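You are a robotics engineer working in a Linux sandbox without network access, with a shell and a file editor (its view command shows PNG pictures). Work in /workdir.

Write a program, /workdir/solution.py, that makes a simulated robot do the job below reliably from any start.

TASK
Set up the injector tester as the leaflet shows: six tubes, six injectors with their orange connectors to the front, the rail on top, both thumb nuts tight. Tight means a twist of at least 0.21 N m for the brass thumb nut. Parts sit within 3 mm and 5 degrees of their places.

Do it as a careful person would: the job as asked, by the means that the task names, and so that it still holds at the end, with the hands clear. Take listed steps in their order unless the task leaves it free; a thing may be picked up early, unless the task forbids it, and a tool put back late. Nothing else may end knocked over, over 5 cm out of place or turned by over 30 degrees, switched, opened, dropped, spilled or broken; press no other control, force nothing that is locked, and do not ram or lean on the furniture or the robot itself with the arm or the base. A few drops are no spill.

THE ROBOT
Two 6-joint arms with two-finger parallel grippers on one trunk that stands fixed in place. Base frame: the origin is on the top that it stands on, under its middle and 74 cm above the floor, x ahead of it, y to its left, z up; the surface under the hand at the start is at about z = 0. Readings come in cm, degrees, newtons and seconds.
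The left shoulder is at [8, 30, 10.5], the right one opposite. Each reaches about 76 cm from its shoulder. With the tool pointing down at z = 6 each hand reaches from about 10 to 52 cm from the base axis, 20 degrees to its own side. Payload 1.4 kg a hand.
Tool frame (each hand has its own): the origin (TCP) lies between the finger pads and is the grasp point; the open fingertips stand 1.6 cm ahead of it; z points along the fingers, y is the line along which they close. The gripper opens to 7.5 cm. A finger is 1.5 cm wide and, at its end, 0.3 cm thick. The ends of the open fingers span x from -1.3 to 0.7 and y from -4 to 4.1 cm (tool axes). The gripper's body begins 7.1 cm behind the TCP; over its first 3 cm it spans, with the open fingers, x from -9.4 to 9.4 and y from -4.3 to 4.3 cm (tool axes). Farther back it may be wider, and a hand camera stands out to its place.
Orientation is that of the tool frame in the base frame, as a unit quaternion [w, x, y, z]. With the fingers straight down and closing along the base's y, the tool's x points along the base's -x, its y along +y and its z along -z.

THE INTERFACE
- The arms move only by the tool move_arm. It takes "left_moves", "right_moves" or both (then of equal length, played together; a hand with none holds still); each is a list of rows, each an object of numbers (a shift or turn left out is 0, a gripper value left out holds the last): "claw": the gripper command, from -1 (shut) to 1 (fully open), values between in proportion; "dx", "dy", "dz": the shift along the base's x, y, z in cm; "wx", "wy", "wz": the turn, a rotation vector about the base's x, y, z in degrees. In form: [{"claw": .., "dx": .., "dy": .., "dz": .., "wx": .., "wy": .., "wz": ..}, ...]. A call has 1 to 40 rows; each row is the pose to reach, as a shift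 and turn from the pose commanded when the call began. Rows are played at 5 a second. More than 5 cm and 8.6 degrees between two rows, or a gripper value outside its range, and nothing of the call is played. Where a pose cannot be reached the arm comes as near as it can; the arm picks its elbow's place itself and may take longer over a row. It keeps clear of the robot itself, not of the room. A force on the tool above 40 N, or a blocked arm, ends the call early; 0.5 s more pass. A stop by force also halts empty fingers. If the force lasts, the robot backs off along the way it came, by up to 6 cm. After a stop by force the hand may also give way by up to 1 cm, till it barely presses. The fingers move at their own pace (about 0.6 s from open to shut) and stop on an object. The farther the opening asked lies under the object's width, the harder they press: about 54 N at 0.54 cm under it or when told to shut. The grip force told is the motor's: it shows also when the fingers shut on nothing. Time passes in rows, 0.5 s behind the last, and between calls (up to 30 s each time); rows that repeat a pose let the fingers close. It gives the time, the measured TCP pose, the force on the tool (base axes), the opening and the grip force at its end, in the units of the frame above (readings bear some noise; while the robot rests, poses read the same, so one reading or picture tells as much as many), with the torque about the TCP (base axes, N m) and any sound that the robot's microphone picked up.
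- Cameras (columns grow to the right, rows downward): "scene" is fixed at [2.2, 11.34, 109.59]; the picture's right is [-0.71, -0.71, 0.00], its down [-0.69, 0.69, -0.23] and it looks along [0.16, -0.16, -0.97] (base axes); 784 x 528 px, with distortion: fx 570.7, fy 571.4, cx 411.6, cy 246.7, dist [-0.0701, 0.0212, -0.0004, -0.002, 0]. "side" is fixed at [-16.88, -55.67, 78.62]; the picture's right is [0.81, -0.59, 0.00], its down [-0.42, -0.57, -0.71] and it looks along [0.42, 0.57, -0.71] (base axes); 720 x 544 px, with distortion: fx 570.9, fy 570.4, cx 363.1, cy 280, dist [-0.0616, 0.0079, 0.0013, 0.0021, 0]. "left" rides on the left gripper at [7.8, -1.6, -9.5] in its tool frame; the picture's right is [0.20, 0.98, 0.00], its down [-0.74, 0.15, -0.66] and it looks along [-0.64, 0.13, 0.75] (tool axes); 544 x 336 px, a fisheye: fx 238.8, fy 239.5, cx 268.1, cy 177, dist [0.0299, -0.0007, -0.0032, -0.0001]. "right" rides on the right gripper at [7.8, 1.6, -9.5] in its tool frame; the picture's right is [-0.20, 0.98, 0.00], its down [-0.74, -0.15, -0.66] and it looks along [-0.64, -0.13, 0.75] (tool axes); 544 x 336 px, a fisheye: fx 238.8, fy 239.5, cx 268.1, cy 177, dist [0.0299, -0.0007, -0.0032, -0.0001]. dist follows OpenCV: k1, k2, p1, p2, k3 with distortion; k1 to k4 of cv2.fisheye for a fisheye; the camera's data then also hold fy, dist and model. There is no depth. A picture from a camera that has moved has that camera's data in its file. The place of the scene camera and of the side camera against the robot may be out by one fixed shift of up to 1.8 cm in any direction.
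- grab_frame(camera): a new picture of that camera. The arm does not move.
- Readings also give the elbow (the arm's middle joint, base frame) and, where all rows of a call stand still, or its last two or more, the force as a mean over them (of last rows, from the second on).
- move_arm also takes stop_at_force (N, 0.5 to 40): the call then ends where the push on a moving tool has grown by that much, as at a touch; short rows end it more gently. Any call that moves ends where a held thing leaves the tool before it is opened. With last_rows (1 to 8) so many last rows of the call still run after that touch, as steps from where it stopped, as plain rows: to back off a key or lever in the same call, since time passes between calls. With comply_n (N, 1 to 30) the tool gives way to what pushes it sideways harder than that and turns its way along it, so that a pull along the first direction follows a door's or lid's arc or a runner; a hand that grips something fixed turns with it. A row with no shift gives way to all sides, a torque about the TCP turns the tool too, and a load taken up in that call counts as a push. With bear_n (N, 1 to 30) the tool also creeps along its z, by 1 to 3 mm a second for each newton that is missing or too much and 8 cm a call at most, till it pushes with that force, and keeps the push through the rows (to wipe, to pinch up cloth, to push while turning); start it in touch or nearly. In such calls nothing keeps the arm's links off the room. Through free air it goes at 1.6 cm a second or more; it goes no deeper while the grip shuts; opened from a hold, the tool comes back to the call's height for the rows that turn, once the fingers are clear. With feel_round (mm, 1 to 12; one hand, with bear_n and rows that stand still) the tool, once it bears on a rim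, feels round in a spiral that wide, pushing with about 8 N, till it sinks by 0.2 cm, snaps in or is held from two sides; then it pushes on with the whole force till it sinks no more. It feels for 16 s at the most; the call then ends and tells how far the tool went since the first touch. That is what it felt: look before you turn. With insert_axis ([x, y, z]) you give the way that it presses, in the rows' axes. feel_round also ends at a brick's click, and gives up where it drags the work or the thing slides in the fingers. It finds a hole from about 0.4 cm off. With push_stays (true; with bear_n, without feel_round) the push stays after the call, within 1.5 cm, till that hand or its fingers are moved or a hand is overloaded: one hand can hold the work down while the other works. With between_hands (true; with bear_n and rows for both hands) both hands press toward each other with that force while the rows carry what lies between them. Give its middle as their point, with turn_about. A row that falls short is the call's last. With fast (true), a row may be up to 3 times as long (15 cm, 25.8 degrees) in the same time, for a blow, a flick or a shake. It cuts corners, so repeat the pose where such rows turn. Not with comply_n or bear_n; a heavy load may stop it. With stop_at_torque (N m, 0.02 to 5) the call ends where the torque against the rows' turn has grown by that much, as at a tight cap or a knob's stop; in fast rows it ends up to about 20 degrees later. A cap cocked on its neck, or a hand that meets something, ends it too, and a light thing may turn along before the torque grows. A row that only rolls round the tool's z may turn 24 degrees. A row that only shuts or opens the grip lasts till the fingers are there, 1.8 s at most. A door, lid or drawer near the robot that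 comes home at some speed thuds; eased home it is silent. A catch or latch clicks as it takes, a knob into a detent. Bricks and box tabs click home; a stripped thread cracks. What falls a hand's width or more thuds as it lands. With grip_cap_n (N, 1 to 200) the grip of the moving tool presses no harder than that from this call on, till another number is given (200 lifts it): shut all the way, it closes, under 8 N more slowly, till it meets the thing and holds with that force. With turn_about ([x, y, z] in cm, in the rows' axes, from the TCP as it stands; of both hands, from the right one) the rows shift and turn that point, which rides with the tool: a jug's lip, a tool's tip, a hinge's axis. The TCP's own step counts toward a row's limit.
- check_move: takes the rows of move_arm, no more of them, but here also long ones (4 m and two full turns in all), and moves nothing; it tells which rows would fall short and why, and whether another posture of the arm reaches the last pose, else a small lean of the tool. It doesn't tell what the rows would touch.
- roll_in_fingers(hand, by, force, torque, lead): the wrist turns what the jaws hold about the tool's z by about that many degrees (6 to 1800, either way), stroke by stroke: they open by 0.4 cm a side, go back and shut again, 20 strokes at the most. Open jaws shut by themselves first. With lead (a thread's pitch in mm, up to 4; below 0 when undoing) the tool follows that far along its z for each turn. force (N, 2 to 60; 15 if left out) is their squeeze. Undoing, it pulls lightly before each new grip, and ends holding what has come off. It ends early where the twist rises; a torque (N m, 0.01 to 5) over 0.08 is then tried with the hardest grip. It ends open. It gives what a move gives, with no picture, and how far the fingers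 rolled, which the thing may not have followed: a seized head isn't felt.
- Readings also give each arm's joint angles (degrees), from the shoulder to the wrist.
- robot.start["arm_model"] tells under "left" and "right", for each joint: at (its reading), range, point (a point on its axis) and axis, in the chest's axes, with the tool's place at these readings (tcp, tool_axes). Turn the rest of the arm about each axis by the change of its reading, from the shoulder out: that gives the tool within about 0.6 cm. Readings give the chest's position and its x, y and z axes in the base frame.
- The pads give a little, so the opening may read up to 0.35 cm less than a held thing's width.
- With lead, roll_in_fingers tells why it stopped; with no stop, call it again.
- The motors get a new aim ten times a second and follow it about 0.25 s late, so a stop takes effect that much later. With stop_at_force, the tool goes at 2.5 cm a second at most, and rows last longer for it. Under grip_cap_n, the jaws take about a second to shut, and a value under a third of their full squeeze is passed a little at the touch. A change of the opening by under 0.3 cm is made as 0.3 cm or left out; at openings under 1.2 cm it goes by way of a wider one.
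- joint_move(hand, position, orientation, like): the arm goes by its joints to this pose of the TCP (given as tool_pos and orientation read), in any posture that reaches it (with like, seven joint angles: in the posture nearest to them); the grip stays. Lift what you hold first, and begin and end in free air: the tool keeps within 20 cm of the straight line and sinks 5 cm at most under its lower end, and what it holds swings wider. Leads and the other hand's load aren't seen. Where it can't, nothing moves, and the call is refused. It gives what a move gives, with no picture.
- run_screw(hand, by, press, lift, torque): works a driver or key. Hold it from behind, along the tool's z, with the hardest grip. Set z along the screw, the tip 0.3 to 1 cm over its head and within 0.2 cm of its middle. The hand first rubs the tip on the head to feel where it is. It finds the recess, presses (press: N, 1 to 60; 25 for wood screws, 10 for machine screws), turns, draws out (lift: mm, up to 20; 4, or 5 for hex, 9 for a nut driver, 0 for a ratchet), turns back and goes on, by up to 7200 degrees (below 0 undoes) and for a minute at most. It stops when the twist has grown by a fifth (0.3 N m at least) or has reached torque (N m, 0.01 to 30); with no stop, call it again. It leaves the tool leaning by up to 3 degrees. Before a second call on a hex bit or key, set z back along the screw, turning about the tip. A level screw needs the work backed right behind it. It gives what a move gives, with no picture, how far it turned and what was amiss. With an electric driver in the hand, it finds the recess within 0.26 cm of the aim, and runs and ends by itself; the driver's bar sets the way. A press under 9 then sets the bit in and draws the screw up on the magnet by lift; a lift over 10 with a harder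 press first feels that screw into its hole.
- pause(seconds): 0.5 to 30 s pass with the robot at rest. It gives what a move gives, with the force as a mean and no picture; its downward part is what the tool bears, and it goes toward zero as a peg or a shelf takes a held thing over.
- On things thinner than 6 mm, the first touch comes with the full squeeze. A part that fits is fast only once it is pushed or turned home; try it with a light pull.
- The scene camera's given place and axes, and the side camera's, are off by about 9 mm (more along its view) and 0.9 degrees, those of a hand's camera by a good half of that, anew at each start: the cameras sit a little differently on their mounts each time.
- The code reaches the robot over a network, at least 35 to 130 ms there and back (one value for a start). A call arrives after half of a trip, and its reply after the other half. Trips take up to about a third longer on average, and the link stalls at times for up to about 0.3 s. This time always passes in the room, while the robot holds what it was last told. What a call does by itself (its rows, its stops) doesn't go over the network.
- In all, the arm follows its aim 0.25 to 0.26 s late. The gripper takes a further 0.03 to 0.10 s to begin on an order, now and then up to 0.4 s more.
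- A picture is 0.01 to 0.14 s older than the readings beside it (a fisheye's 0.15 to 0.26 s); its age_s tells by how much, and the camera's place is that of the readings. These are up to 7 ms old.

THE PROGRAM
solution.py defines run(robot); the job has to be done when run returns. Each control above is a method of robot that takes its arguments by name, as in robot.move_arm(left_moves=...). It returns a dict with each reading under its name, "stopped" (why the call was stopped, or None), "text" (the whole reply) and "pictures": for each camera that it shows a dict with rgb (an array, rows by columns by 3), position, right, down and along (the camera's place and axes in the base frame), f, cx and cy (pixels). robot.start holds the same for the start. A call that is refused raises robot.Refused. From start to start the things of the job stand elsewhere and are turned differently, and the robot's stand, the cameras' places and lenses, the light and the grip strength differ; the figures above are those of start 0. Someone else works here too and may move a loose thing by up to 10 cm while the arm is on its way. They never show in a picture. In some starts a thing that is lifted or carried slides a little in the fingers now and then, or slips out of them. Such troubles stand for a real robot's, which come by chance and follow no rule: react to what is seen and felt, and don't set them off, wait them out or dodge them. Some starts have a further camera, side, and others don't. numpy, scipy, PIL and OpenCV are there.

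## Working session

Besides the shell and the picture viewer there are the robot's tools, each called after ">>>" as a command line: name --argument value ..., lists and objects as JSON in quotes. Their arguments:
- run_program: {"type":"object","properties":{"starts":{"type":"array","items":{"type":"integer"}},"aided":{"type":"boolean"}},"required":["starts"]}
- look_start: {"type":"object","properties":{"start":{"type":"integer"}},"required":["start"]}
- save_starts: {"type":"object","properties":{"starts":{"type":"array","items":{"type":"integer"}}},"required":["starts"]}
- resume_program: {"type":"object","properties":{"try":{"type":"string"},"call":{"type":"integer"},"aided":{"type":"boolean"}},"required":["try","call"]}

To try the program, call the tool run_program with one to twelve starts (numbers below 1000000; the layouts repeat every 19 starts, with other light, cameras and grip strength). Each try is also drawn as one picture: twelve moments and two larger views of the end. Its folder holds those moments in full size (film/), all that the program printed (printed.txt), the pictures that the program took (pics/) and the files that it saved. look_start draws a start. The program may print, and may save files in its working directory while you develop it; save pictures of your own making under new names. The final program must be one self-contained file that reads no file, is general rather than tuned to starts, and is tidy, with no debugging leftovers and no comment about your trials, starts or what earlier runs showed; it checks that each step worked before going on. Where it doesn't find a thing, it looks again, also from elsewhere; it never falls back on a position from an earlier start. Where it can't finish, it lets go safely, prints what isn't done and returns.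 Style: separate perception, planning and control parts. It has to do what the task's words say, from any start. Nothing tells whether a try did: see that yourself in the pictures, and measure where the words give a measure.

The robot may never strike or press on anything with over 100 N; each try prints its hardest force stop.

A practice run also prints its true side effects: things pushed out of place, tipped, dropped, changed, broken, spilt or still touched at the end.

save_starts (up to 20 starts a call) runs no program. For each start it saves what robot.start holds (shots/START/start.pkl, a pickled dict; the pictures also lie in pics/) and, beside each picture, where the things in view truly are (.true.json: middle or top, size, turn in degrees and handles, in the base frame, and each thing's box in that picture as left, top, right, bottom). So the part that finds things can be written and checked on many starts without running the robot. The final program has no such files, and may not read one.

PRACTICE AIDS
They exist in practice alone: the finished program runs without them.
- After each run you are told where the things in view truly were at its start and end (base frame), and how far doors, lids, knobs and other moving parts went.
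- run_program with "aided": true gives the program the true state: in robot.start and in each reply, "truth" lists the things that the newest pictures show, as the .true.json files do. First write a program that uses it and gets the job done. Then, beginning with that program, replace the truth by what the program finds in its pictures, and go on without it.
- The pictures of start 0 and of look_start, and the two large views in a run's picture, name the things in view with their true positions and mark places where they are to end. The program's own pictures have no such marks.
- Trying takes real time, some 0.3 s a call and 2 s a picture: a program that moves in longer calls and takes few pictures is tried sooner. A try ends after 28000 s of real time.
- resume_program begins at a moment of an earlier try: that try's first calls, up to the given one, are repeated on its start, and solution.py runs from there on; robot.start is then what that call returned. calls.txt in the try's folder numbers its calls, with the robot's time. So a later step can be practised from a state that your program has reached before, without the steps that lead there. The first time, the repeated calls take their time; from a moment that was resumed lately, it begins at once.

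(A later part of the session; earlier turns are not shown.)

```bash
        return None

    def settle_doubts(self):
        """Look from near at each thing that is in doubt; it is confirmed, found nearby or forgotten."""
        for _ in range(12):
            doubted = [thing for thing in self.bench.things if thing.trust == DOUBTED]
            if not doubted:
                return
            thing = doubted[0]
            sight = self.view(thing, (10, 50), thing)
            if sight is None:
                thing.trust = BELIEVED
            elif is_seen(thing.kind, self.eyes.see_again(sight, thing, 0.7)) and not self.bench.has_twin(thing):
                thing.trust = CONFIRMED
                overlay('sure', sight.picture, self.bench.obstacles(), sight.screens)  #D
            else:
                self.bench.things.remove(thing)
                self.eyes.look_around(sight, thing.middle, self.bench.missing())

    def search(self, origin):
        """Look all over the bench for the things that are missing, first near origin."""
        places = transform(self.bench.stand.pose, patch((-16, 0, 16), range(-45, 46, 18), 0))
        places = sorted(places, key=lambda place: np.linalg.norm(place[:2] - origin[:2]))
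        for place in [origin * [1, 1, 0]] * 2 + places:
            if not self.bench.missing():
                return
            if sight := self.view(Body(TUBE, make_pose(place)), (10, 45)):
                self.eyes.look_around(sight, place, self.bench.missing())
                self.settle_doubts()

    def inspect(self, keys):
        """Look at placed parts from up to three places. Returns the best match for each that never shows in place."""
        matches = {key: [] for key in keys}
        for key in [key for key in keys for _ in range(3)]:
            if key in matches and (sight := self.view(self.bench.part(*key), (50, 85), key)):
                for other in list(matches):
                    match, seated = self.eyes.check_part(sight, *other)
                    matches[other].append(match)
                    if seated:
                        del matches[other]
                overlay('inspect', sight.picture, self.bench.obstacles(), sight.screens)  #D
        return {key: max(seen, key=lambda match: match.quality) for key, seen in matches.items() if seen}


E
cat > src/80_carry.py <<'E'
# ======================================================================================
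# Control: carrying parts
# ======================================================================================

class Carrier:
    """Carries out one transfer: picks a part up, carries it and puts it down."""

    def __init__(self, scout, plan):
        self.scout, self.bench, self.eyes, self.plan = scout, scout.bench, scout.eyes, plan
        self.arm, self.kind = scout.rig.arms[plan.hold.hand], plan.hold.kind
        self.watched = False

    def run(self):
        """Returns the part as a loose thing at its new pose."""
        try:
            self.pick()
            return self.put([self.plan.target])
        except Trouble as trouble:  #D
            note('CARRY TROUBLE', trouble, snd(self.scout.rig.readings))  #D
            raise  #D
        finally:
            if self.arm.holds:
                self.put_back()
            self.arm.load = None

    def sight_things(self, wanted):
        """Bring the poses of the wanted thing and of those around it up to date."""
        sight = self.eyes.look(self.arm)
        near = [thing for thing in self.bench.things if thing.distance([wanted.middle])[0] < 14]
        for thing in sorted(near, key=lambda thing: np.linalg.norm(thing.middle - sight.picture.pose[:3, 3])):
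            match = self.eyes.see_again(sight, thing, 0.5)
            if thing is wanted:
                gone = match.quality < 0.35 if thing.trust == CONFIRMED else not is_seen(thing.kind, match)
            else:
                gone = thing.trust != CONFIRMED and match.share > 0.7 and match.quality < 0.35
            if gone:
                thing.trust = DOUBTED
        overlay('pick', sight.picture, self.bench.obstacles(), sight.screens)  #D
        if any(thing.trust == DOUBTED for thing in near):
            raise Trouble("something is not where it was")

    def pick(self):
        arm, plan, thing = self.arm, self.plan, self.plan.origin.thing
        self.scout.park(self.scout.rig.other(arm))
        if arm.width > plan.pick.width + 1:
            arm.open(plan.pick.width)
        self.scout.travel(arm, shifted(plan.pick.tool, plan.pick.back))
        arm.open(plan.pick.width)
        self.sight_things(thing)
        plan.origin = Station(self.bench, self.kind, thing.pose, thing, [plan.pick.width - plan.hold.grip.width])
        stance = plan.origin.stance_at(plan.hold, plan.in_part, 0.0, [plan.pick.back])
        if stance is None:
            raise Trouble(f"there is no room to take the {self.kind.name} as planned")
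        if np.linalg.norm(stance.tool[:3, 3] + stance.back - arm.tool[:3, 3]) > 0.3 * plan.origin.plays[0]:
            arm.move_to(shifted(stance.tool, 0.9 * stance.back))
        arm.move_to(stance.tool)
        for _ in range(2):
            self.eyes.see_again(self.eyes.look(arm), thing, 0.2)
            if np.linalg.norm((thing.pose @ plan.in_part)[:3, 3] - arm.tool[:3, 3]) < 0.15:
                break
            arm.settle(thing.pose @ plan.in_part, 0.12)
        load = Load(plan.hold, inverse(arm.tool) @ thing.pose)
        arm.open(0)
        note('gripped', arm.width, arm.force, arm.reading('grasp_force'))  #D
        if not -0.4 < arm.width - load.grip.width < 0.2:
            thing.trust = DOUBTED
            arm.open(stance.width)
            arm.move_to(shifted(arm.tool, stance.back))
            raise Trouble(f"the fingers missed the {self.kind.name}")
        self.bench.things.remove(thing)
        arm.load = load
        arm.move_to(shifted(arm.tool, (plan.origin.entry + HOVER) * UP))
        self.sight_load()

    def sight_load(self, strained=False):
        """Bring the held part's pose up to date."""
        sight = self.eyes.look(self.arm, strained)
        if not (self.arm.holds and self.eyes.measure_load(self.arm, sight)):
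            raise Trouble(f"the {self.kind.name} is not in the fingers as it should be")
        if self.watched:
            self.eyes.watch_load(self.arm, sight)
        return sight

    def approach(self, stations):
        """Carry the part above the best of some stations. Returns the stance and the entry height there."""
        arm, hold = self.arm, self.arm.load.hold
        stations = [station for station in stations if station.stance(hold)]
        if not stations:
            raise Trouble(f"there is no room to put the {self.kind.name} down as it is held")
        station = min(stations, key=lambda station: station.stance(hold).cost)
        stance = station.stance(hold)
        self.goal_in_stand = station.to_stand @ stance.tool @ arm.load.pose
        self.scout.travel(arm, shifted(self.goal(), (station.entry + HOVER + 0.5) * UP) @ inverse(arm.load.pose))
        return stance, station.entry

    def goal(self, sight=None):
        """Where the part is to go; for an injector, a sight tells just where the mouth of its tube is."""
        goal = self.bench.stand.pose @ self.goal_in_stand
        if sight and self.kind is INJECTORS and self.bench.is_in_stand(goal):
            tube = TUBES, int(np.argmin(np.abs(HOLE_Y - self.goal_in_stand[1, 3])))
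            match = self.eyes.locate(sight, self.bench.part(*tube), spread(0.04, np.array([0.6, 0.6, 0.01])), tube)
            if match.quality > 0.6:
                goal[:2, 3] = transform(match.pose, 10 * UP)[:2]
        return goal

    def height_over(self, goal):
        return (self.arm.tool @ self.arm.load.pose)[2, 3] - goal[2, 3]

    def align(self, height):
        """Bring the held part straight above its goal. Returns the goal as last seen."""
        arm, turn = self.arm, (0.3 if self.kind is RAILS else 1.2) * DEG
        for _ in range(4):
            goal = self.goal(self.sight_load())
            above, part = shifted(goal, height * UP), arm.tool @ arm.load.pose
            miss = (part[:3, 3] - above[:3, 3]) * [1, 1, 0.2]
            note('align', tw(above, part), tr(self.kind.name, arm.tool[:3, 3]))  #D
            if np.linalg.norm(miss) < 0.13 and np.linalg.norm(twist_between(above, part)[3:]) < 1.5 * turn:
                break
            arm.settle(above @ inverse(arm.load.pose), 0.1, turn)
        return goal

    def lower(self, goal, entry, push):
        """Lower the held part, in short steps where it enters and where it comes home, until it bears push."""
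        arm, least, stalls = self.arm, np.inf, 0
        for _ in range(30):
            height = self.height_over(goal)
            if height < -0.05 or stalls > 4:
                break
            step = 0.9 if 1.5 < height < entry - 0.5 else min(0.35, height + 0.2)
            stopped = arm.creep(shifted(goal, height * UP) @ inverse(arm.load.pose), step, stop_at_force=22)
            note('  down', tw(goal, arm.tool @ arm.load.pose), arm.force, stopped or '')  #D
            stalls = stalls + 1 if height - self.height_over(goal) < 0.5 * step else 0
            if not stalls:
                least = min(least, arm.force[2])
            if not arm.holds or (stalls and stopped) or arm.force[2] > min(least + push + 6 * (not stalls), 28):
                break

    def put(self, stations):
        """Put the held part down at one of some stations; if it does not go in, the other hand comes to watch."""
        stance, entry = self.approach(stations)
        for attempt, aside in enumerate([0 * UP, 0 * UP, *circle(0.15, 0, 4)]):
            if attempt == (self.kind is not RAILS) and self.bench.is_in_stand(self.goal()):
                self.watched = self.scout.post_watcher(self.arm)
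            goal = shifted(self.align(entry + HOVER), aside)
            self.lower(goal, entry, min(9 + 3 * attempt, 16))
            self.sight_load(strained=True)
            note('lowered', attempt, tw(goal, self.arm.tool @ self.arm.load.pose), tr(self.kind.name, self.arm.tool[:3, 3]))  #D
            if self.height_over(goal) < 0.45:
                return self.release(stance)
            self.arm.move_to(shifted(self.arm.tool, (entry + HOVER + 0.6 - self.height_over(goal)) * UP))
        raise Trouble(f"the {self.kind.name} does not go in")

    def release(self, stance):
        """Let go of the part and draw the fingers back. Returns the part as a loose thing."""
        arm = self.arm
        thing = Thing(self.kind, arm.tool @ arm.load.pose, BELIEVED)
        arm.open(stance.width)
        arm.load = None
        self.bench.things.append(thing)
        arm.move_to(shifted(arm.tool, stance.back))
        return thing

    def put_back(self):
        """Set the held part down by touch: where it came from, else on a free place, else right below."""
        arm = self.arm
        try:
            self.scout.park(self.scout.rig.other(arm))
            home = self.plan.origin
            stance, entry = self.approach([home] if home.stance(arm.load.hold) else resting_places(self.bench, self.kind))
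            goal = self.goal()
            arm.settle(shifted(goal, (entry + HOVER) * UP) @ inverse(arm.load.pose), 0.1)
        except Trouble:
            part = arm.bodies(arm.tool)[1]
            stance, entry = Stance(arm.tool, arm.width + 1.5, 3 * UP, 0.0), np.inf
            goal = shifted(part.pose, -part.surface[:, 2].min() * UP)
        with contextlib.suppress(Trouble):
            self.lower(goal, entry, 6)
        self.release(stance).trust = DOUBTED


E
cat > src/90_job.py <<'E'
# ======================================================================================
# Control: the job
# ======================================================================================

# The outer places come first, while there is room for the hand beside them.
PLACES = [*[(kind, slot) for kind in (TUBES, INJECTORS) for slot in (0, 5, 1, 4, 2, 3)],
          (RAILS, 0), (NUTS, 0), (NUTS, 1)]
TRIES_PER_STEP = 10


class Job:
    """The steps of the job in their order, and what is done when one of them fails."""

    def __init__(self, robot):
        self.rig = Rig(robot)
        self.bench = Bench(self.rig.calibration)
        self.eyes = Eyes(self.rig, self.bench)
        self.scout = Scout(self.rig, self.bench, self.eyes)
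        self.failed_holds = collections.defaultdict(list)
        self.done = set()
        self.last_seen = None
        *parts, rail, left_nut, right_nut = [(self.install, *place) for place in PLACES]
        # One nut that is tightened alone levers the rail up, so both are run down first and tightened by turns.
        self.steps = [(self.prepare,), *parts, (self.inspect, (INJECTORS,)), rail, (self.inspect, (RAILS, INJECTORS)),
                      left_nut, (self.turn_nut, 0, 0.0), right_nut, (self.turn_nut, 1, SNUG),
                      (self.turn_nut, 0, FIRM), (self.turn_nut, 1, FIRM), (self.turn_nut, 0, PROOF)]

    def prepare(self):
        """Clear the scene camera's view, find the things and calibrate the arms."""
        arms = list(self.rig.arms.values())
        for arm in arms:
            arm.move(self.rig.space(arm, []).way(arm.tool, park_pose(arm.hand), STUD_TOP + 3) or [])
        if not (self.eyes.find_stand() or any(self.seek_stand(arm) for arm in arms)):
            raise Trouble("the stand is not to be seen")
        self.survey_anew()
        for arm in reversed(arms):
            self.scout.calibrate(arm)
            self.scout.park(arm)
        self.survey_anew()
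        self.scout.settle_doubts()
        self.scout.search(self.bench.stand.position)

    def seek_stand(self, arm):
        """Look for the stand with a hand's camera from high above the bench."""
        found = False
        for heading in DEG * np.array([-45, 0]) * SIDE[arm.hand]:
            pose = tool_pose(arm_base(arm.hand) + rot_z(heading) @ [34, 0, 18], heading, 32 * DEG)
            if not found:
                arm.move(self.rig.space(arm, []).way(arm.tool, pose, STUD_TOP + 3) or [])
                found = self.eyes.find_stand(arm)
        arm.move(self.rig.space(arm, []).way(arm.tool, park_pose(arm.hand), STUD_TOP + 3) or [])
        return found

    def survey_anew(self):
        """Take the loose things from the scene picture; they are believed unless there are too many of a kind."""
        self.bench.things.clear()
        self.eyes.survey()
        for thing in self.bench.things:
            if len(self.bench.loose(thing.kind)) <= thing.kind.number:
                thing.trust = BELIEVED

    def transfer(self, things, targets, failed):
        """Move one of some things toward one of some stations. Returns the carrier's arm, the thing and its station."""
        plan = plan_transfer(self.bench, things, targets, failed[1:])
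        if plan is None:
            for thing in things:
                thing.trust = DOUBTED
            raise Trouble(f"no hand can take a {things[0].kind.name} as it lies")
        note('== PLAN', plan.hold.kind.name, plan.hold.hand, 'grip', GRIPS[plan.hold.kind].index(plan.hold.grip), plan.cost, pz(plan.origin.part.pose), '->', pz(plan.target.part.pose), plan.pick.tool[:3, 2])  #D
        carrier = Carrier(self.scout, plan)
        try:
            return carrier.arm, carrier.run(), plan.target
        except Trouble:
            failed.append(plan.hold)
            raise
        finally:
            self.last_seen = carrier.arm.tool[:3, 3]

    def install(self, kind, slot):
        """Take a loose part of a kind and put it in its place, or where it can be taken better."""
        bench = self.bench
        if kind in (TUBES, INJECTORS) and (RAILS, 0) in bench.placed:
            bench.loosen(RAILS, 0, bench.part(RAILS, 0).pose)
        if kind is not RAILS and (rails := bench.occupants(RAILS, bench.seat(RAILS, 0))):
            self.transfer(rails, resting_places(bench, RAILS), [])
            return
        if kind in bench.missing() and self.find_lost(kind, slot):
            return
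        seat = Station(bench, kind, bench.seat(kind, slot), plays=[0.7])
        things = [thing for thing in bench.loose(kind) if bench.is_in_stand(thing.pose)] or bench.loose(kind)
        if not things:
            raise Trouble(f"no loose {kind.name} is to be found")
        arm, thing, station = self.transfer(things, [seat], self.failed_holds[kind, slot])
        if station is seat:
            bench.things.remove(thing)
            bench.put(kind, slot)
            sight = self.eyes.look(arm)
            overlay('placed', sight.picture, bench.obstacles(), sight.screens)  #D
            if kind is not RAILS and not self.eyes.check_part(sight, kind, slot)[1] and not self.verify([(kind, slot)]):
                raise Trouble(f"the {kind.name} does not sit right")

    def find_lost(self, kind, slot):
        """Search for a lost part. Returns whether it has fallen into its place."""
        origin = self.bench.stand.position if self.last_seen is None else self.last_seen
        if np.linalg.norm(origin[:2] - self.bench.seat(kind, slot)[:2, 3]) < 4:
            self.bench.put(kind, slot)
            if self.verify([(kind, slot)]):
                return True
        self.scout.search(origin)
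        return False

    def verify(self, keys):
        """Whether some placed parts show in their places; those that do not count as loose again."""
        amiss = self.scout.inspect(keys)
        for (kind, slot), match in amiss.items():
            note('NOT SEATED', kind.name, slot)  #D
            self.bench.loosen(kind, slot, match.pose if is_seen(kind, match) else None)
        return not amiss

    def inspect(self, kinds):
        if not self.verify([key for key in self.bench.placed if key[0] in kinds]):
            raise Trouble("a part does not sit right")

    def turn_nut(self, slot, twist):
        turner = NutTurner(self.scout, slot)
        if not turner.arrive():
            self.bench.loosen(NUTS, slot, None)
            raise Trouble("the nut is not on its stud")
        turner.run_down()
        if twist:
            turner.tighten(twist)
        turner.leave()

    def take_stock(self):
        """After a trouble, find out how things stand."""
        for arm in sorted(self.rig.arms.values(), key=lambda arm: -arm.tool[2, 3]):
            self.scout.park(arm)
        self.eyes.survey(fallen=True)
        self.scout.settle_doubts()

    def open_steps(self):
        """The steps that are still to be done; a part that has come loose opens the checks after it again."""
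        steps = []
        for step in self.steps:
            if step[1:] not in self.bench.placed if step[0] == self.install else steps or step not in self.done:
                self.done.discard(step)
                steps.append(step)
        return steps

    def work(self):
        restore(self)  #D
        tries, trouble = collections.Counter(), None
        while (steps := self.open_steps()) and tries[steps[0]] < TRIES_PER_STEP:
            keep(self)  #D
            tries[steps[0]] += 1
            action, *arguments = steps[0]
            try:
                if trouble and action != self.prepare:
                    self.take_stock()
                trouble = None
                action(*arguments)
                self.done.add(steps[0])
            except Trouble as new_trouble:
                trouble = new_trouble
                note('TROUBLE', trouble, snd(self.rig.readings))  #D
        self.finish(trouble)

    def finish(self, trouble):
        """Take the hands away and tell what is not done."""
        for arm in self.rig.arms.values():
            with contextlib.suppress(Trouble):
                if arm.reading("grasp_force") > 5:
                    arm.open(arm.width + 1.5)
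                self.scout.park(arm)
        steps = self.open_steps()
        for action, *arguments in steps:
            if action == self.install:
                print(f"Not done: {arguments[0].name} {arguments[1] + 1} is not in its place.")
        print(f"Not done: the thumb nuts are not both proved tight ({trouble})." if steps else "The tester is set up.")


def run(robot):
    Job(robot).work()


E
python3 - <<'E'
from ed import sub
sub('00','import functools\n','import collections\nimport contextlib\nimport functools\n')
sub('90','''        for arm in arms:
            arm.move(self.rig.space(arm, []).way(arm.tool, park_pose(arm.hand), STUD_TOP + 3) or [])
        if not (''','''        for arm in arms:
            found = self.eyes.find_mount(arm)
            self.fly(arm, park_pose(arm.hand))
            if not found:
                self.eyes.find_mount(arm)
        if not (''')
sub('90','''    def seek_stand(self, arm):
        """Look for the stand with a hand's camera from high above the bench."""
        found = False
        for heading in DEG * np.array([-45, 0]) * SIDE[arm.hand]:
            pose = tool_pose(arm_base(arm.hand) + rot_z(heading) @ [34, 0, 18], heading, 32 * DEG)
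            if not found:
                arm.move(self.rig.space(arm, []).way(arm.tool, pose, STUD_TOP + 3) or [])
                found = self.eyes.find_stand(arm)
        arm.move(self.rig.space(arm, []).way(arm.tool, park_pose(arm.hand), STUD_TOP + 3) or [])
        return found
''','''    def fly(self, arm, pose):
        """Go to a pose above everything, as long as it is not known where things are."""
        arm.move(self.rig.space(arm, []).way(arm.tool, pose, STUD_TOP + 3) or [])

    def seek_stand(self, arm):
        """Look for the stand with a hand's camera from high above the bench."""
        for heading in DEG * np.array([-45, 0]) * SIDE[arm.hand]:
            self.fly(arm, tool_pose(arm_base(arm.hand) + rot_z(heading) @ [36, 0, 17], heading, 30 * DEG))
            if found := self.eyes.find_stand(arm):
                break
        self.fly(arm, park_pose(arm.hand))
        return found
''')
sub('57','''    def is_in_stand(self''','''    def loosen(self, kind, slot, pose):
        """Count a placed part as a loose thing at a pose, or as lost if there is none."""
        del self.placed[kind, slot]
        if pose is not None:
            self.things.append(Thing(kind, pose, CONFIRMED))

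    def has_twin(self, thing):
        """Whether a thing is only another sighting of one that is trusted."""
        return any(other.trust != DOUBTED and np.linalg.norm(other.middle - thing.middle) < 1.3
                   for other in self.loose(thing.kind) if other is not thing)

    def is_in_stand(self''')
sub('50','''    def uncertainty(self''','''    def count(self, hand):
        """How many sightings of the stand there are from a hand."""
        return sum(sighting[0] == hand for sighting in self.sightings)

    def uncertainty(self''')
sub('64','''    def stance_at(self, hold, in_part, least=0.1):
        """The best stance for a tool pose in the part's frame, or None if there is no room."""
        tool, stances = self.part.pose @ in_part, []
''','''    def stance_at(self, hold, in_part, least=0.1, ways=None):
        """The best stance for a tool pose in the part's frame and some ways out, or None if there is no room."""
        tool, stances = self.part.pose @ in_part, []
        ways = ways or (UP, unit(UP - tool[:3, 2]), -tool[:3, 2])
''')
sub('64','for way in (UP, unit(UP - tool[:3, 2]), -tool[:3, 2]) if gap','for way in ways if gap')
sub('62','def viewpoints(space, point, distances, slopes_deg, lowest, count=30, seed=0):','def viewpoints(space, point, distances, slopes_deg, lowest, seed, count=60):')
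sub('62','def view_merit(','''def near_view_merit(picture, body, screens):
    """How well a picture from a planned place would show a body; one in the stand should be seen from its front."""
    to_eye = picture.pose[:3, 3] - body.surface.mean(0)
    frontal = 1.3 - unit(to_eye)[0] if body.position[2] > 9 else 1.0
    return Outline(picture, [body], screens, body.pose).share ** 2 * frontal / np.linalg.norm(to_eye)


def side_view_merit(''')
# nuts
sub('85','FIRM = 0.36\n','PROOF = 0.3\nFIRM = 0.36\nSWING_PLAY = 1.6\n')
sub('85','''    def __init__(self, carrier, slot):
        self.carrier, self.bench, self.eyes, self.slot = carrier, carrier.bench, carrier.eyes, slot
        rig, top = carrier.rig,''','''    def __init__(self, scout, slot):
        self.scout, self.bench, self.eyes, self.slot = scout, scout.bench, scout.eyes, slot
        rig, top = scout.rig,''')
s=open('src/85_nuts.py').read().replace('GRIPS[NUTS]','NUT_RIM').replace('self.carrier','self.scout').replace('np.zeros((0, 4)), self.width','parked_berth(hand), self.width')
open('src/85_nuts.py','w').write(s)
sub('85','''        """Find how high the nut sits."""''','''        """Find how high the nut sits. Returns whether it was seen."""''')
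sub('85','''        if match.quality < 0.45:
            overlay('nut', sight.picture, self.bench.obstacles(), sight.screens)  #D
            raise Trouble("the nut is not on its stud")
        self.bench.put(NUTS, self.slot, max(match.pose[2, 3], RAIL_TOP) - SEAT_Z[NUTS])

    def arrive(self):
''','''        if match.quality > 0.35:
            self.bench.put(NUTS, self.slot, max(match.pose[2, 3], RAIL_TOP) - SEAT_Z[NUTS])
        if match.quality < 0.5: overlay('nut', sight.picture, self.bench.obstacles(), sight.screens)  #D
        return match.quality > 0.35

    def arrive(self):
        """Bring the open fingers round the nut. Returns whether it is seen or felt there."""
''')
sub('85','''        self.scout.travel(self.arm, shifted(middle, 3 * UP))
        self.arm.open(self.width)
        self.measure()
        self.arm.move_to(self.tools[len(self.tools) // 2])
''','''        self.scout.travel(self.arm, shifted(middle, 3 * UP))
        self.arm.open(self.width)
        seen = self.measure()
        self.arm.move_to(self.tools[len(self.tools) // 2])
        if seen or self.measure():
            return True
        felt = self.shut()
        self.arm.open(self.width)
        return felt

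    def shut(self):
        self.arm.open(0)
        return NUT_RIM.is_felt(self.arm.width)
''')
sub('85','''    def grip(self, look=False):
        """Take the nut at the start of the stroke."""
        self.swing_to(0)
        if look:
            self.measure()
        self.arm.settle(self.tools[0], 0.18)
        self.arm.open(0)
        if not -0.4 < self.arm.width - NUT_RIM.width < 0.2:
            self.arm.open(self.width)
            raise Trouble("the fingers missed the nut")
''','''    @contextlib.contextmanager
    def gripping(self):
        """Take the nut at the start of the stroke, and let go of it afterwards."""
        self.swing_to(0)
        self.arm.settle(self.tools[0], 0.18)
        try:
            if not self.shut():
                raise Trouble("the fingers missed the nut")
            yield
        finally:
            self.arm.open(self.width)
''')
sub('85','''                self.grip()
                sink = (press if before > 0.55 else lead / 2) * UP
                stopped = self.arm.follow([shifted(tool, -sink) for tool in self.tools[2::2]], stop_at_torque=0.3)
                note('turn', self.arm.twist, self.arm.force, stopped or '')  #D
                self.arm.open(self.width)
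                if stopped:
                    break
            self.measure()
''','''                sink = (press if before > 0.55 else lead / 2) * UP
                with self.gripping():
                    stopped = self.arm.follow([shifted(tool, -sink) for tool in self.tools[2::2]], stop_at_torque=0.3)
                    note('turn', self.arm.twist, self.arm.force, stopped or '')  #D
                if stopped:
                    break
            self.measure()
            if stopped and self.gap < 0.25:
                return
''')
sub('85','''        twists = []
        for tool in self.tools[self.index + 2::2][:5]:
''','''        twists = []
        self.swing_to(0)
        for tool in self.tools[2:11:2]:
''')
sub('85','''            self.grip()
            twists, index = [0.0], 0
            while index < len(self.tools) - 1 and min(twists[-2:]) < wanted:
                goal = min(index + (1 if twists[-1] > 0.7 * wanted else 3), len(self.tools) - 1)
                self.arm.move(self.tools[index + 1:goal + 1])
                twists, index = twists + [self.arm.twist - idle], goal
            self.arm.open(self.width)
''','''            twists, index = [0.0], 0
            with self.gripping():
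                while index < len(self.tools) - 1 and min(twists[-2:]) < wanted:
                    goal = min(index + (1 if twists[-1] > 0.7 * wanted else 3), len(self.tools) - 1)
                    self.arm.move(self.tools[index + 1:goal + 1])
                    twists, index = twists + [self.arm.twist - idle], goal
''')
sub('62','''    def tool(self, heading, tilt):''','''    def is_felt(self, opening):
        """Whether shut fingers with this opening have the part between them."""
        return -0.4 < opening - self.width < 0.2

    def tool(self, heading, tilt):''')
sub('80','if not -0.4 < arm.width - load.grip.width < 0.2:','if not load.grip.is_felt(arm.width):')
sub('80','''        self.watched = False

''','''        self.goal_in_stand = None
        self.watched = False

''')
s=open('hook.py').read()
a=s.index('def keep(job)');b=s.index('def tr(')
s=s[:a]+'''def keep(job):
    _pk.dump(dict(cal=job.rig.calibration.__dict__,mounts={h:a.mount for h,a in job.rig.arms.items()},scene=job.eyes.scene_in_stand,placed={(k.name,s):p for (k,s),p in job.bench.placed.items()},gains=job.rig.gains,
      done=[i for i,st in enumerate(job.steps) if st in job.done],last=job.last_seen,things=[(t.kind.name,t.pose,t.trust) for t in job.bench.things]),open(f'{_H.out}/state{_H.ncall:04d}.pkl','wb'))
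    open(f'{_H.out}/notes.txt','w').write('\\n'.join(_H.notes)+'\\n')
def restore(job):
    import base64
    _H.job=job
    if globals().get('_STATE'):
        s=_pk.loads(base64.b64decode(_STATE));K=_kinds();job.rig.calibration.__dict__.update(s['cal']);job.eyes.scene_in_stand=s['scene'];job.rig.gains=s.get('gains',{})
        job.done={job.steps[i] for i in s.get('done',[0])};job.last_seen=s.get('last')
        for h,a in job.rig.arms.items(): a.mount=s['mounts'][h]
        job.bench.placed={(K[k],i):p for (k,i),p in s['placed'].items()};job.bench.things=[Thing(K[t[0]],t[1],t[2] if len(t)>2 else 1) for t in s.get('things',[])]
        if 'left_tool_pos' not in job.rig.readings: job.rig.readings=job.rig.robot.pause(seconds=.5)
    if 'setup' in globals(): setup(job)
'''+s[b:]
open('hook.py','w').write(s)
E
cat ed.py; ./probe.sh p0.py; python3 -c "import pyflakes" ; wc -l S.py
```

```text
def sub(f,a,b):
    f=f if '/' in f or f.endswith('.py') else __import__('glob').glob(f'/workdir/dev/src/{f}*')[0]
    s=open(f).read(); assert a in s,(f,a); open(f,'w').write(s.replace(a,b))
2488 S.pyTraceback (most recent call last):
  File "<string>", line 1, in <module>
    import pyflakes
ModuleNotFoundError: No module named 'pyflakes'
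```

>>> run_program --starts '[3,13,14,18]' --aided true

```text
start 3: the program ran to its end; ended at 1736 s after 841 calls; force stops 0; side effects: none; picture: runs/018_start3/film.png
truly, at the start (base frame, cm): measuring tube middle [24.3, 28.7, 5.0], turned -56.0 degrees; fuel injector middle [15.1, -16.1, 4.0], turned -75.0 degrees; measuring tube middle [28.6, 35.4, 5.0], turned -104.0 degrees; fuel injector middle [16.3, -21.0, 4.0], turned -75.0 degrees; measuring tube middle [17.0, 42.8, 5.0], turned -31.0 degrees; fuel injector middle [17.6, -25.8, 4.0], turned -75.0 degrees; measuring tube middle [40.8, 34.3, 5.0], turned -87.0 degrees; fuel injector middle [21.4, -14.5, 4.0], turned -75.0 degrees; measuring tube middle [49.0, 34.3, 5.0], turned -66.0 degrees; fuel injector middle [22.6, -19.3, 4.0], turned -75.0 degrees; measuring tube middle [38.7, 41.6, 5.0], turned 8.0 degrees; fuel injector middle [23.9, -24.2, 4.0], turned -75.0 degrees; red fuel rail middle [44.1, 8.9, 2.1], turned -105.0 degrees; brass thumb nut middle [47.9, 28.9, 1.0], turned -90.0 degrees; brass thumb nut middle [33.2, -19.5, 1.0], turned -66.0 degrees; injector holder middle [20.0, -20.0, 1.1], turned -75.0 degrees
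truly, at the end (base frame, cm): measuring tube middle [31.5, -1.9, 7.0], turned -167.0 degrees; fuel injector middle [30.7, 11.9, 13.8], turned -90.0 degrees; measuring tube middle [31.5, 16.5, 7.0], turned 175.0 degrees; fuel injector middle [30.8, 7.2, 13.8], turned -90.0 degrees; measuring tube middle [31.5, 2.7, 7.0], turned 169.0 degrees; fuel injector middle [30.8, 2.7, 13.8], turned -90.0 degrees; measuring tube middle [31.5, 11.9, 7.0], turned -107.0 degrees; fuel injector middle [30.8, 16.5, 13.8], turned -90.0 degrees; measuring tube middle [31.5, -6.5, 7.0], turned 164.0 degrees; fuel injector middle [30.7, -6.5, 13.8], turned -91.0 degrees; measuring tube middle [31.5, 7.3, 7.0], turned -123.0 degrees; fuel injector middle [30.7, -1.9, 13.8], turned -90.0 degrees; red fuel rail middle [31.5, 5.0, 18.1], turned -90.0 degrees; brass thumb nut middle [31.5, 20.2, 19.5], turned -115.0 degrees; brass thumb nut middle [31.5, -10.2, 19.6], turned -173.0 degrees
The tester is set up.
[445] CARRY TROUBLE the left arm stopped: stopped in row 4 (left hand): the held thing left the tool; the comm
[445] TROUBLE the left arm stopped: stopped in row 4 (left hand): the held thing left the tool; the commanded  [841] calls 841 real 1546.39 in calls 1369.08

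start 13: the program ran to its end; ended at 1760 s after 853 calls; force stops 0; side effects: none; picture: runs/018_start13/film.png
truly, at the start (base frame, cm): measuring tube middle [12.4, 9.7, 5.0], turned -86.0 degrees; fuel injector middle [19.2, -32.1, 4.0], turned -91.0 degrees; measuring tube middle [15.0, 26.0, 5.0], turned -120.0 degrees; fuel injector middle [19.1, -37.1, 4.0], turned -91.0 degrees; measuring tube middle [31.2, 33.5, 5.0], turned -112.0 degrees; fuel injector middle [19.0, -42.1, 4.0], turned -91.0 degrees; measuring tube middle [31.8, 12.1, 5.0], turned -116.0 degrees; fuel injector middle [25.7, -32.2, 4.0], turned -91.0 degrees; measuring tube middle [24.3, 24.9, 5.0], turned -58.0 degrees; fuel injector middle [25.6, -37.2, 4.0], turned -91.0 degrees; measuring tube middle [22.9, 31.5, 5.0], turned -123.0 degrees; fuel injector middle [25.5, -42.2, 4.0], turned -91.0 degrees; red fuel rail middle [35.1, -8.2, 2.1], turned 80.0 degrees; brass thumb nut middle [38.4, 14.9, 1.0], turned -58.0 degrees; brass thumb nut middle [36.6, -28.8, 1.0], turned -85.0 degrees; injector holder middle [22.9, -37.2, 1.1], turned -91.0 degrees
truly, at the end (base frame, cm): measuring tube middle [21.5, 6.5, 7.0], turned -26.0 degrees; fuel injector middle [20.8, -7.3, 13.8], turned -89.0 degrees; measuring tube middle [21.5, -7.3, 7.0], turned 160.0 degrees; fuel injector middle [20.7, -2.7, 13.8], turned -90.0 degrees; measuring tube middle [21.5, -16.5, 7.0], turned 59.0 degrees; fuel injector middle [20.7, -11.9, 13.8], turned -90.0 degrees; measuring tube middle [21.5, 2.0, 7.0], turned 145.0 degrees; fuel injector middle [20.7, -16.5, 13.8], turned -90.0 degrees; measuring tube middle [21.5, -2.7, 7.0], turned -59.0 degrees; fuel injector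 middle [20.7, 1.9, 13.8], turned -90.0 degrees; measuring tube middle [21.5, -11.9, 7.0], turned 177.0 degrees; fuel injector middle [20.7, 6.5, 13.8], turned -90.0 degrees; red fuel rail middle [21.5, -5.0, 18.0], turned 90.0 degrees; brass thumb nut middle [21.5, 10.2, 19.5], turned 162.0 degrees; brass thumb nut middle [21.5, -20.2, 19.5], turned 51.0 degrees; injector holder middle [22.9, -37.2, 1.1], turned -91.0 degrees
The tester is set up.
 [853] calls 853 real 1509.16 in calls 1351.24

start 14: the program ran to its end; ended at 1616 s after 834 calls; force stops 0; side effects: none; picture: runs/018_start14/film.png
truly, at the start (base frame, cm): measuring tube middle [21.8, -1.3, 5.0], turned -67.0 degrees; fuel injector middle [24.6, -53.5, 4.0], turned -106.0 degrees; measuring tube middle [29.1, 2.1, 5.0], turned -91.0 degrees; fuel injector middle [23.2, -58.3, 4.0], turned -106.0 degrees; measuring tube middle [26.6, 14.4, 5.0], turned 61.0 degrees; fuel injector middle [21.9, -63.1, 4.0], turned -106.0 degrees; measuring tube middle [43.6, 2.5, 5.0], turned -68.0 degrees; fuel injector middle [30.9, -55.3, 4.0], turned -106.0 degrees; measuring tube middle [37.7, 3.1, 5.0], turned -168.0 degrees; fuel injector middle [29.5, -60.1, 4.0], turned -106.0 degrees; measuring tube middle [35.2, 15.8, 5.0], turned -83.0 degrees; fuel injector middle [28.1, -64.9, 4.0], turned -106.0 degrees; red fuel rail middle [43.4, -20.8, 2.1], turned -99.0 degrees; brass thumb nut middle [51.8, 2.7, 1.0], turned -114.0 degrees; brass thumb nut middle [43.9, -52.7, 1.0], turned -113.0 degrees; leaflet middle [62.6, -28.9, 13.3], turned -85.0 degrees
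truly, at the end (base frame, cm): measuring tube middle [31.5, -13.5, 7.0], turned -105.0 degrees; fuel injector middle [30.8, -18.1, 13.8], turned -90.0 degrees; measuring tube middle [31.5, -31.9, 7.0], turned -51.0 degrees; fuel injector middle [30.7, -36.5, 13.8], turned -90.0 degrees; measuring tube middle [31.5, -22.7, 7.0], turned 51.0 degrees; fuel injector middle [30.7, -13.5, 13.8], turned -89.0 degrees; measuring tube middle [31.5, -18.1, 7.0], turned -28.0 degrees; fuel injector middle [30.7, -27.3, 13.8], turned -90.0 degrees; measuring tube middle [31.5, -27.3, 7.0], turned 162.0 degrees; fuel injector middle [30.8, -22.7, 13.8], turned -90.0 degrees; measuring tube middle [31.5, -36.5, 7.0], turned 155.0 degrees; fuel injector middle [30.8, -31.9, 13.8], turned -91.0 degrees; red fuel rail middle [31.5, -25.0, 18.0], turned -90.0 degrees; brass thumb nut middle [31.5, -9.8, 19.5], turned -162.0 degrees; brass thumb nut middle [31.5, -40.2, 19.5], turned 43.0 degrees; injector holder middle [26.9, -59.4, 1.1], turned -106.0 degrees
The tester is set up.
 [834] calls 834 real 1488.47 in calls 1337.78

start 18: the program ran to its end; ended at 1878 s after 862 calls; force stops 0; side effects: none; picture: runs/018_start18/film.png
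truly, at the start (base frame, cm): measuring tube middle [18.6, 53.1, 5.0], turned -67.0 degrees; fuel injector middle [22.3, 0.3, 4.0], turned -114.0 degrees; measuring tube middle [23.7, 61.6, 5.0], turned -77.0 degrees; fuel injector middle [20.3, -4.3, 4.0], turned -114.0 degrees; measuring tube middle [13.1, 58.8, 5.0], turned -99.0 degrees; fuel injector middle [18.3, -8.9, 4.0], turned -114.0 degrees; measuring tube middle [28.4, 55.2, 5.0], turned 85.0 degrees; fuel injector middle [28.2, -2.3, 4.0], turned -114.0 degrees; measuring tube middle [38.6, 56.6, 5.0], turned -15.0 degrees; fuel injector middle [26.2, -6.9, 4.0], turned -114.0 degrees; measuring tube middle [30.3, 72.6, 5.0], turned -86.0 degrees; fuel injector middle [24.2, -11.5, 4.0], turned -114.0 degrees; red fuel rail middle [40.0, 28.3, 2.1], turned -72.0 degrees; brass thumb nut middle [43.6, 48.7, 1.0], turned -57.0 degrees; brass thumb nut middle [39.6, 6.1, 1.0], turned -114.0 degrees; leaflet middle [58.9, 18.2, 13.3], turned -88.0 degrees
truly, at the end (base frame, cm): measuring tube middle [26.5, 18.5, 7.0], turned 142.0 degrees; fuel injector middle [25.7, 18.5, 13.8], turned -89.0 degrees; measuring tube middle [26.5, 23.1, 7.0], turned 104.0 degrees; fuel injector middle [25.7, 36.9, 13.8], turned -90.0 degrees; measuring tube middle [26.5, 32.3, 7.0], turned 131.0 degrees; fuel injector middle [25.7, 23.1, 13.8], turned -90.0 degrees; measuring tube middle [26.5, 36.9, 7.0], turned 174.0 degrees; fuel injector middle [25.7, 27.7, 13.8], turned -90.0 degrees; measuring tube middle [26.5, 27.7, 7.0], turned -175.0 degrees; fuel injector middle [25.7, 32.3, 13.8], turned -90.0 degrees; measuring tube middle [26.5, 41.5, 7.0], turned -106.0 degrees; fuel injector middle [25.7, 41.5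, 13.8], turned -90.0 degrees; red fuel rail middle [26.5, 30.0, 18.1], turned -90.0 degrees; brass thumb nut middle [26.5, 14.8, 19.6], turned 55.0 degrees; brass thumb nut middle [26.5, 45.2, 19.5], turned -163.0 degrees
The tester is set up.
 [862] calls 862 real 1618.30 in calls 1419.66
```

```bash
cd /workdir; cp -r dev/src dev/src_v3; awk -F'[][]' '$2>=430 && $2<=480' runs/018_start3/notes.txt | grep -v -E "look|down" | cut -c1-230; grep -h twists runs/018_start1[348]/notes.txt | cut -c1-200
```

```text
[432] check injector 5 0.89 118 0.67  [ 0.01 -0.02  0.   -0.07  0.09 -2.06] ([30.7, -6.5, 13.8], -91.0, 0, [10.4, 17.2])
[432] check injector 4 0.83 121 0.68  [ 0.01 -0.01  0.02 -0.03  0.15  0.22] ([30.8, -1.9, 13.8], -90.0, 0, [10.4, 17.2])
[432] check injector 3 0.91 116 0.67  [0.02 0.   0.   0.01 0.23 0.7 ] ([30.8, 2.7, 13.8], -90.0, 0, [10.4, 17.2])
[432] == PLAN rail left grip 0 4.18 [ 43.98   8.93  -0.01 -15.16   0.01] -> [31.42  5.15 16.   -0.12  0.  ] [ 0.13 -0.48 -0.87]
[439]   see thumb nut 1 0.00 0 0.00 [0. 0. 0. 0. 0. 0.]
[439]   see rail 1 0.83 199 0.73 [-0.1   0.22  0.09  0.02  0.01  0.07]
[439]   see leaflet 1 1.00 60 0.41 [ 0.09 -0.03  0.22 -0.4  -0.04 -0.43]
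[441]   see rail 1 0.77 184 0.68 [-0.06  0.12  0.01  0.01 -0.02  0.02]
[442] gripped 1.32 [ 1.9 -0.4  4.6] 56.8
[444]   load 0.08 0.67 192 [ 0.04 -0.01 -0.02 -0.03  0.51 -0.2 ]
[444]   load 0.35 0.67 192 [ 0.1  -0.   -0.07 -0.12  0.45 -0.13]
[444]   load 0.70 0.67 182 [-0.28  0.    0.35 -1.36  1.72 -1.59]
[445] CARRY TROUBLE the left arm stopped: stopped in row 4 (left hand): the held thing left the tool; the commanded pose is now the measured one []
[445] TROUBLE the left arm stopped: stopped in row 4 (left hand): the held thing left the tool; the commanded pose is now the measured one []
[448] survey [('lea', 1, 55, -3, 0), ('hol', 1, 20, -20, 0), ('thu', 1, 33, -19, 0), ('thu', 1, 48, 29, 0), ('rai', 0, 44, 9, 0)]
[448] post left 60 0.04
[452]   see rail 0 0.95 278 1.00 [ 0.04  0.02 -0.05 -0.08 -0.05 -0.13]
[452] == PLAN rail left grip 0 4.18 [ 43.56   9.46  -0.05 -17.88   0.14] -> [31.42  5.15 16.   -0.12  0.  ] [ 0.1  -0.49 -0.86]
[456]   see thumb nut 1 0.00 0 0.00 [0. 0. 0. 0. 0. 0.]
[456]   see rail 2 0.81 198 0.73 [-0.06  0.14  0.14  0.17  0.02  0.19]
[456]   see leaflet 1 1.00 53 0.36 [-0.06  0.    0.11  0.07  0.06  0.14]
[458]   see rail 2 0.79 186 0.69 [-0.07  0.11  0.01  0.05 -0.01  0.06]
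[459] gripped 1.32 [-0.5 -1.1  1.9] 56.9
[461]   load 0.08 0.69 194 [ 0.   -0.   -0.02 -0.17  0.11 -0.06]
[461]   load 0.35 0.69 194 [ 0.05  0.   -0.07 -0.16  0.03  0.03]
[461]   load 0.70 0.67 189 [-0.3   0.    0.3  -1.23  1.25 -1.33]
[462] post right 60 0.01
[465]   load 0.08 0.69 193 [ 0.25 -0.01  0.3   0.74  0.41 -0.47]
[465]   load 0.35 0.73 193 [ 0.33 -0.    0.33 -0.14 -0.11  0.04]
[465]   load 0.70 0.73 193 [ 0.34 -0.    0.33 -0.16 -0.14  0.07]
[466] watch 0.88 241 [-0.16 -0.04  0.16  0.33  0.13 -0.02]
[466] align [-0.25  0.14 -0.06  0.55  1.74 -0.63] ([31.4, 5.1, 23.2], -91.0, 1, [21.0, 25.5])
[470]   load 0.08 0.75 193 [ 0.05 -0.01 -0.    0.57  0.05 -0.65]
[470]   load 0.35 0.72 193 [ 0.21 -0.   -0.11 -0.09 -0.55 -0.12]
[471] watch 0.90 242 [-0.04 -0.01  0.05  0.16  0.01  0.03]
[471] align [ 0.12  0.13 -0.03  0.37 -0.29  0.47] ([31.7, 5.1, 23.3], -90.0, 1, [21.2, 25.4])
[475]   load 0.08 0.76 193 [ 0.03 -0.01 -0.02  0.59 -0.01 -0.51]
[475]   load 0.35 0.72 193 [ 0.18 -0.   -0.13  0.03 -0.54 -0.03]
[476] watch 0.90 242 [-0.04 -0.01  0.04  0.15  0.    0.04]
[476] align [-0.07 -0.07  0.01 -0.13 -0.07  0.02] ([31.5, 4.9, 23.3], -90.0, 1, [21.2, 25.5])
[776] twists 0.03 [ 0.   -0.11  0.04 -0.06  0.05 -0.01 -0.05  0.04  0.11] ([21.5, -20.2, 19.5], 89.0, 0, [18.6, 20.5])
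[785] twists 0.03 [ 0.   -0.09  0.05 -0.04  0.54  0.41] ([21.5, -20.2, 19.5], 51.0, 0, [18.6, 20.5])
[806] twists 0.01 [0.   0.46 0.52] ([21.5, 10.2, 19.5], 167.0, 0, [18.6, 20.5])
[827] twists 0.03 [0.   0.4  0.55] ([21.5, -20.2, 19.5], 51.0, 0, [18.6, 20.5])
[848] twists 0.03 [0.   0.47 0.61] ([21.5, 10.2, 19.5], 162.0, 0, [18.6, 20.5])
[740] twists 0.02 [0.   0.06 0.04 0.08 0.13 0.07 0.05 0.06 0.05 0.   0.05 0.05] ([31.5, -40.2, 19.6], 164.0, 0, [18.6, 20.5])
[754] twists 0.02 [ 0.    0.05 -0.    0.05  0.04  0.01  0.06  0.04  0.04  0.02 -0.01] ([31.5, -40.2, 19.5], 52.0, 0, [18.6, 20.5])
[760] twists 0.02 [0.   0.55 0.55] ([31.5, -40.2, 19.5], 43.0, 0, [18.6, 20.5])
[788] twists 0.01 [ 0.    0.13 -0.01  0.08 -0.    0.06  0.03  0.13  0.08  0.19  0.31  0.37  0.33] ([31.5, -9.8, 19.5], -145.0, 0, [18.6, 20.5])
[793] twists 0.01 [0.   0.43 0.4 ] ([31.5, -9.8, 19.5], -158.0, 0, [18.6, 20.5])
[811] twists 0.03 [0.   0.49 0.6 ] ([31.5, -40.2, 19.5], 43.0, 0, [18.6, 20.5])
[829] twists 0.04 [0.   0.41 0.59] ([31.5, -9.8, 19.5], -162.0, 0, [18.6, 20.5])
[776] twists 0.02 [ 0.   -0.03  0.13 -0.01  0.19  0.03  0.08  0.1   0.05  0.1   0.01  0.06] ([26.5, 14.8, 19.6], 170.0, 0, [18.7, 20.6])
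[786] twists 0.02 [ 0.   -0.13  0.07  0.09  0.15  0.16  0.17] ([26.5, 14.8, 19.6], 115.0, 0, [18.6, 20.5])
[813] twists 0.03 [ 0.    0.04  0.   -0.15 -0.03  0.01 -0.    0.26  0.34  0.35  0.41  0.38] ([26.5, 45.2, 19.5], -162.0, 0, [18.6, 20.5])
[840] twists 0.02 [0.   0.23 0.26 0.28 0.33 0.24 0.22 0.3  0.36 0.36] ([26.5, 14.8, 19.6], 55.0, 0, [18.6, 20.5])
[858] twists 0.03 [0.   0.5  0.48] ([26.5, 45.2, 19.5], -163.0, 0, [18.6, 20.5])
```

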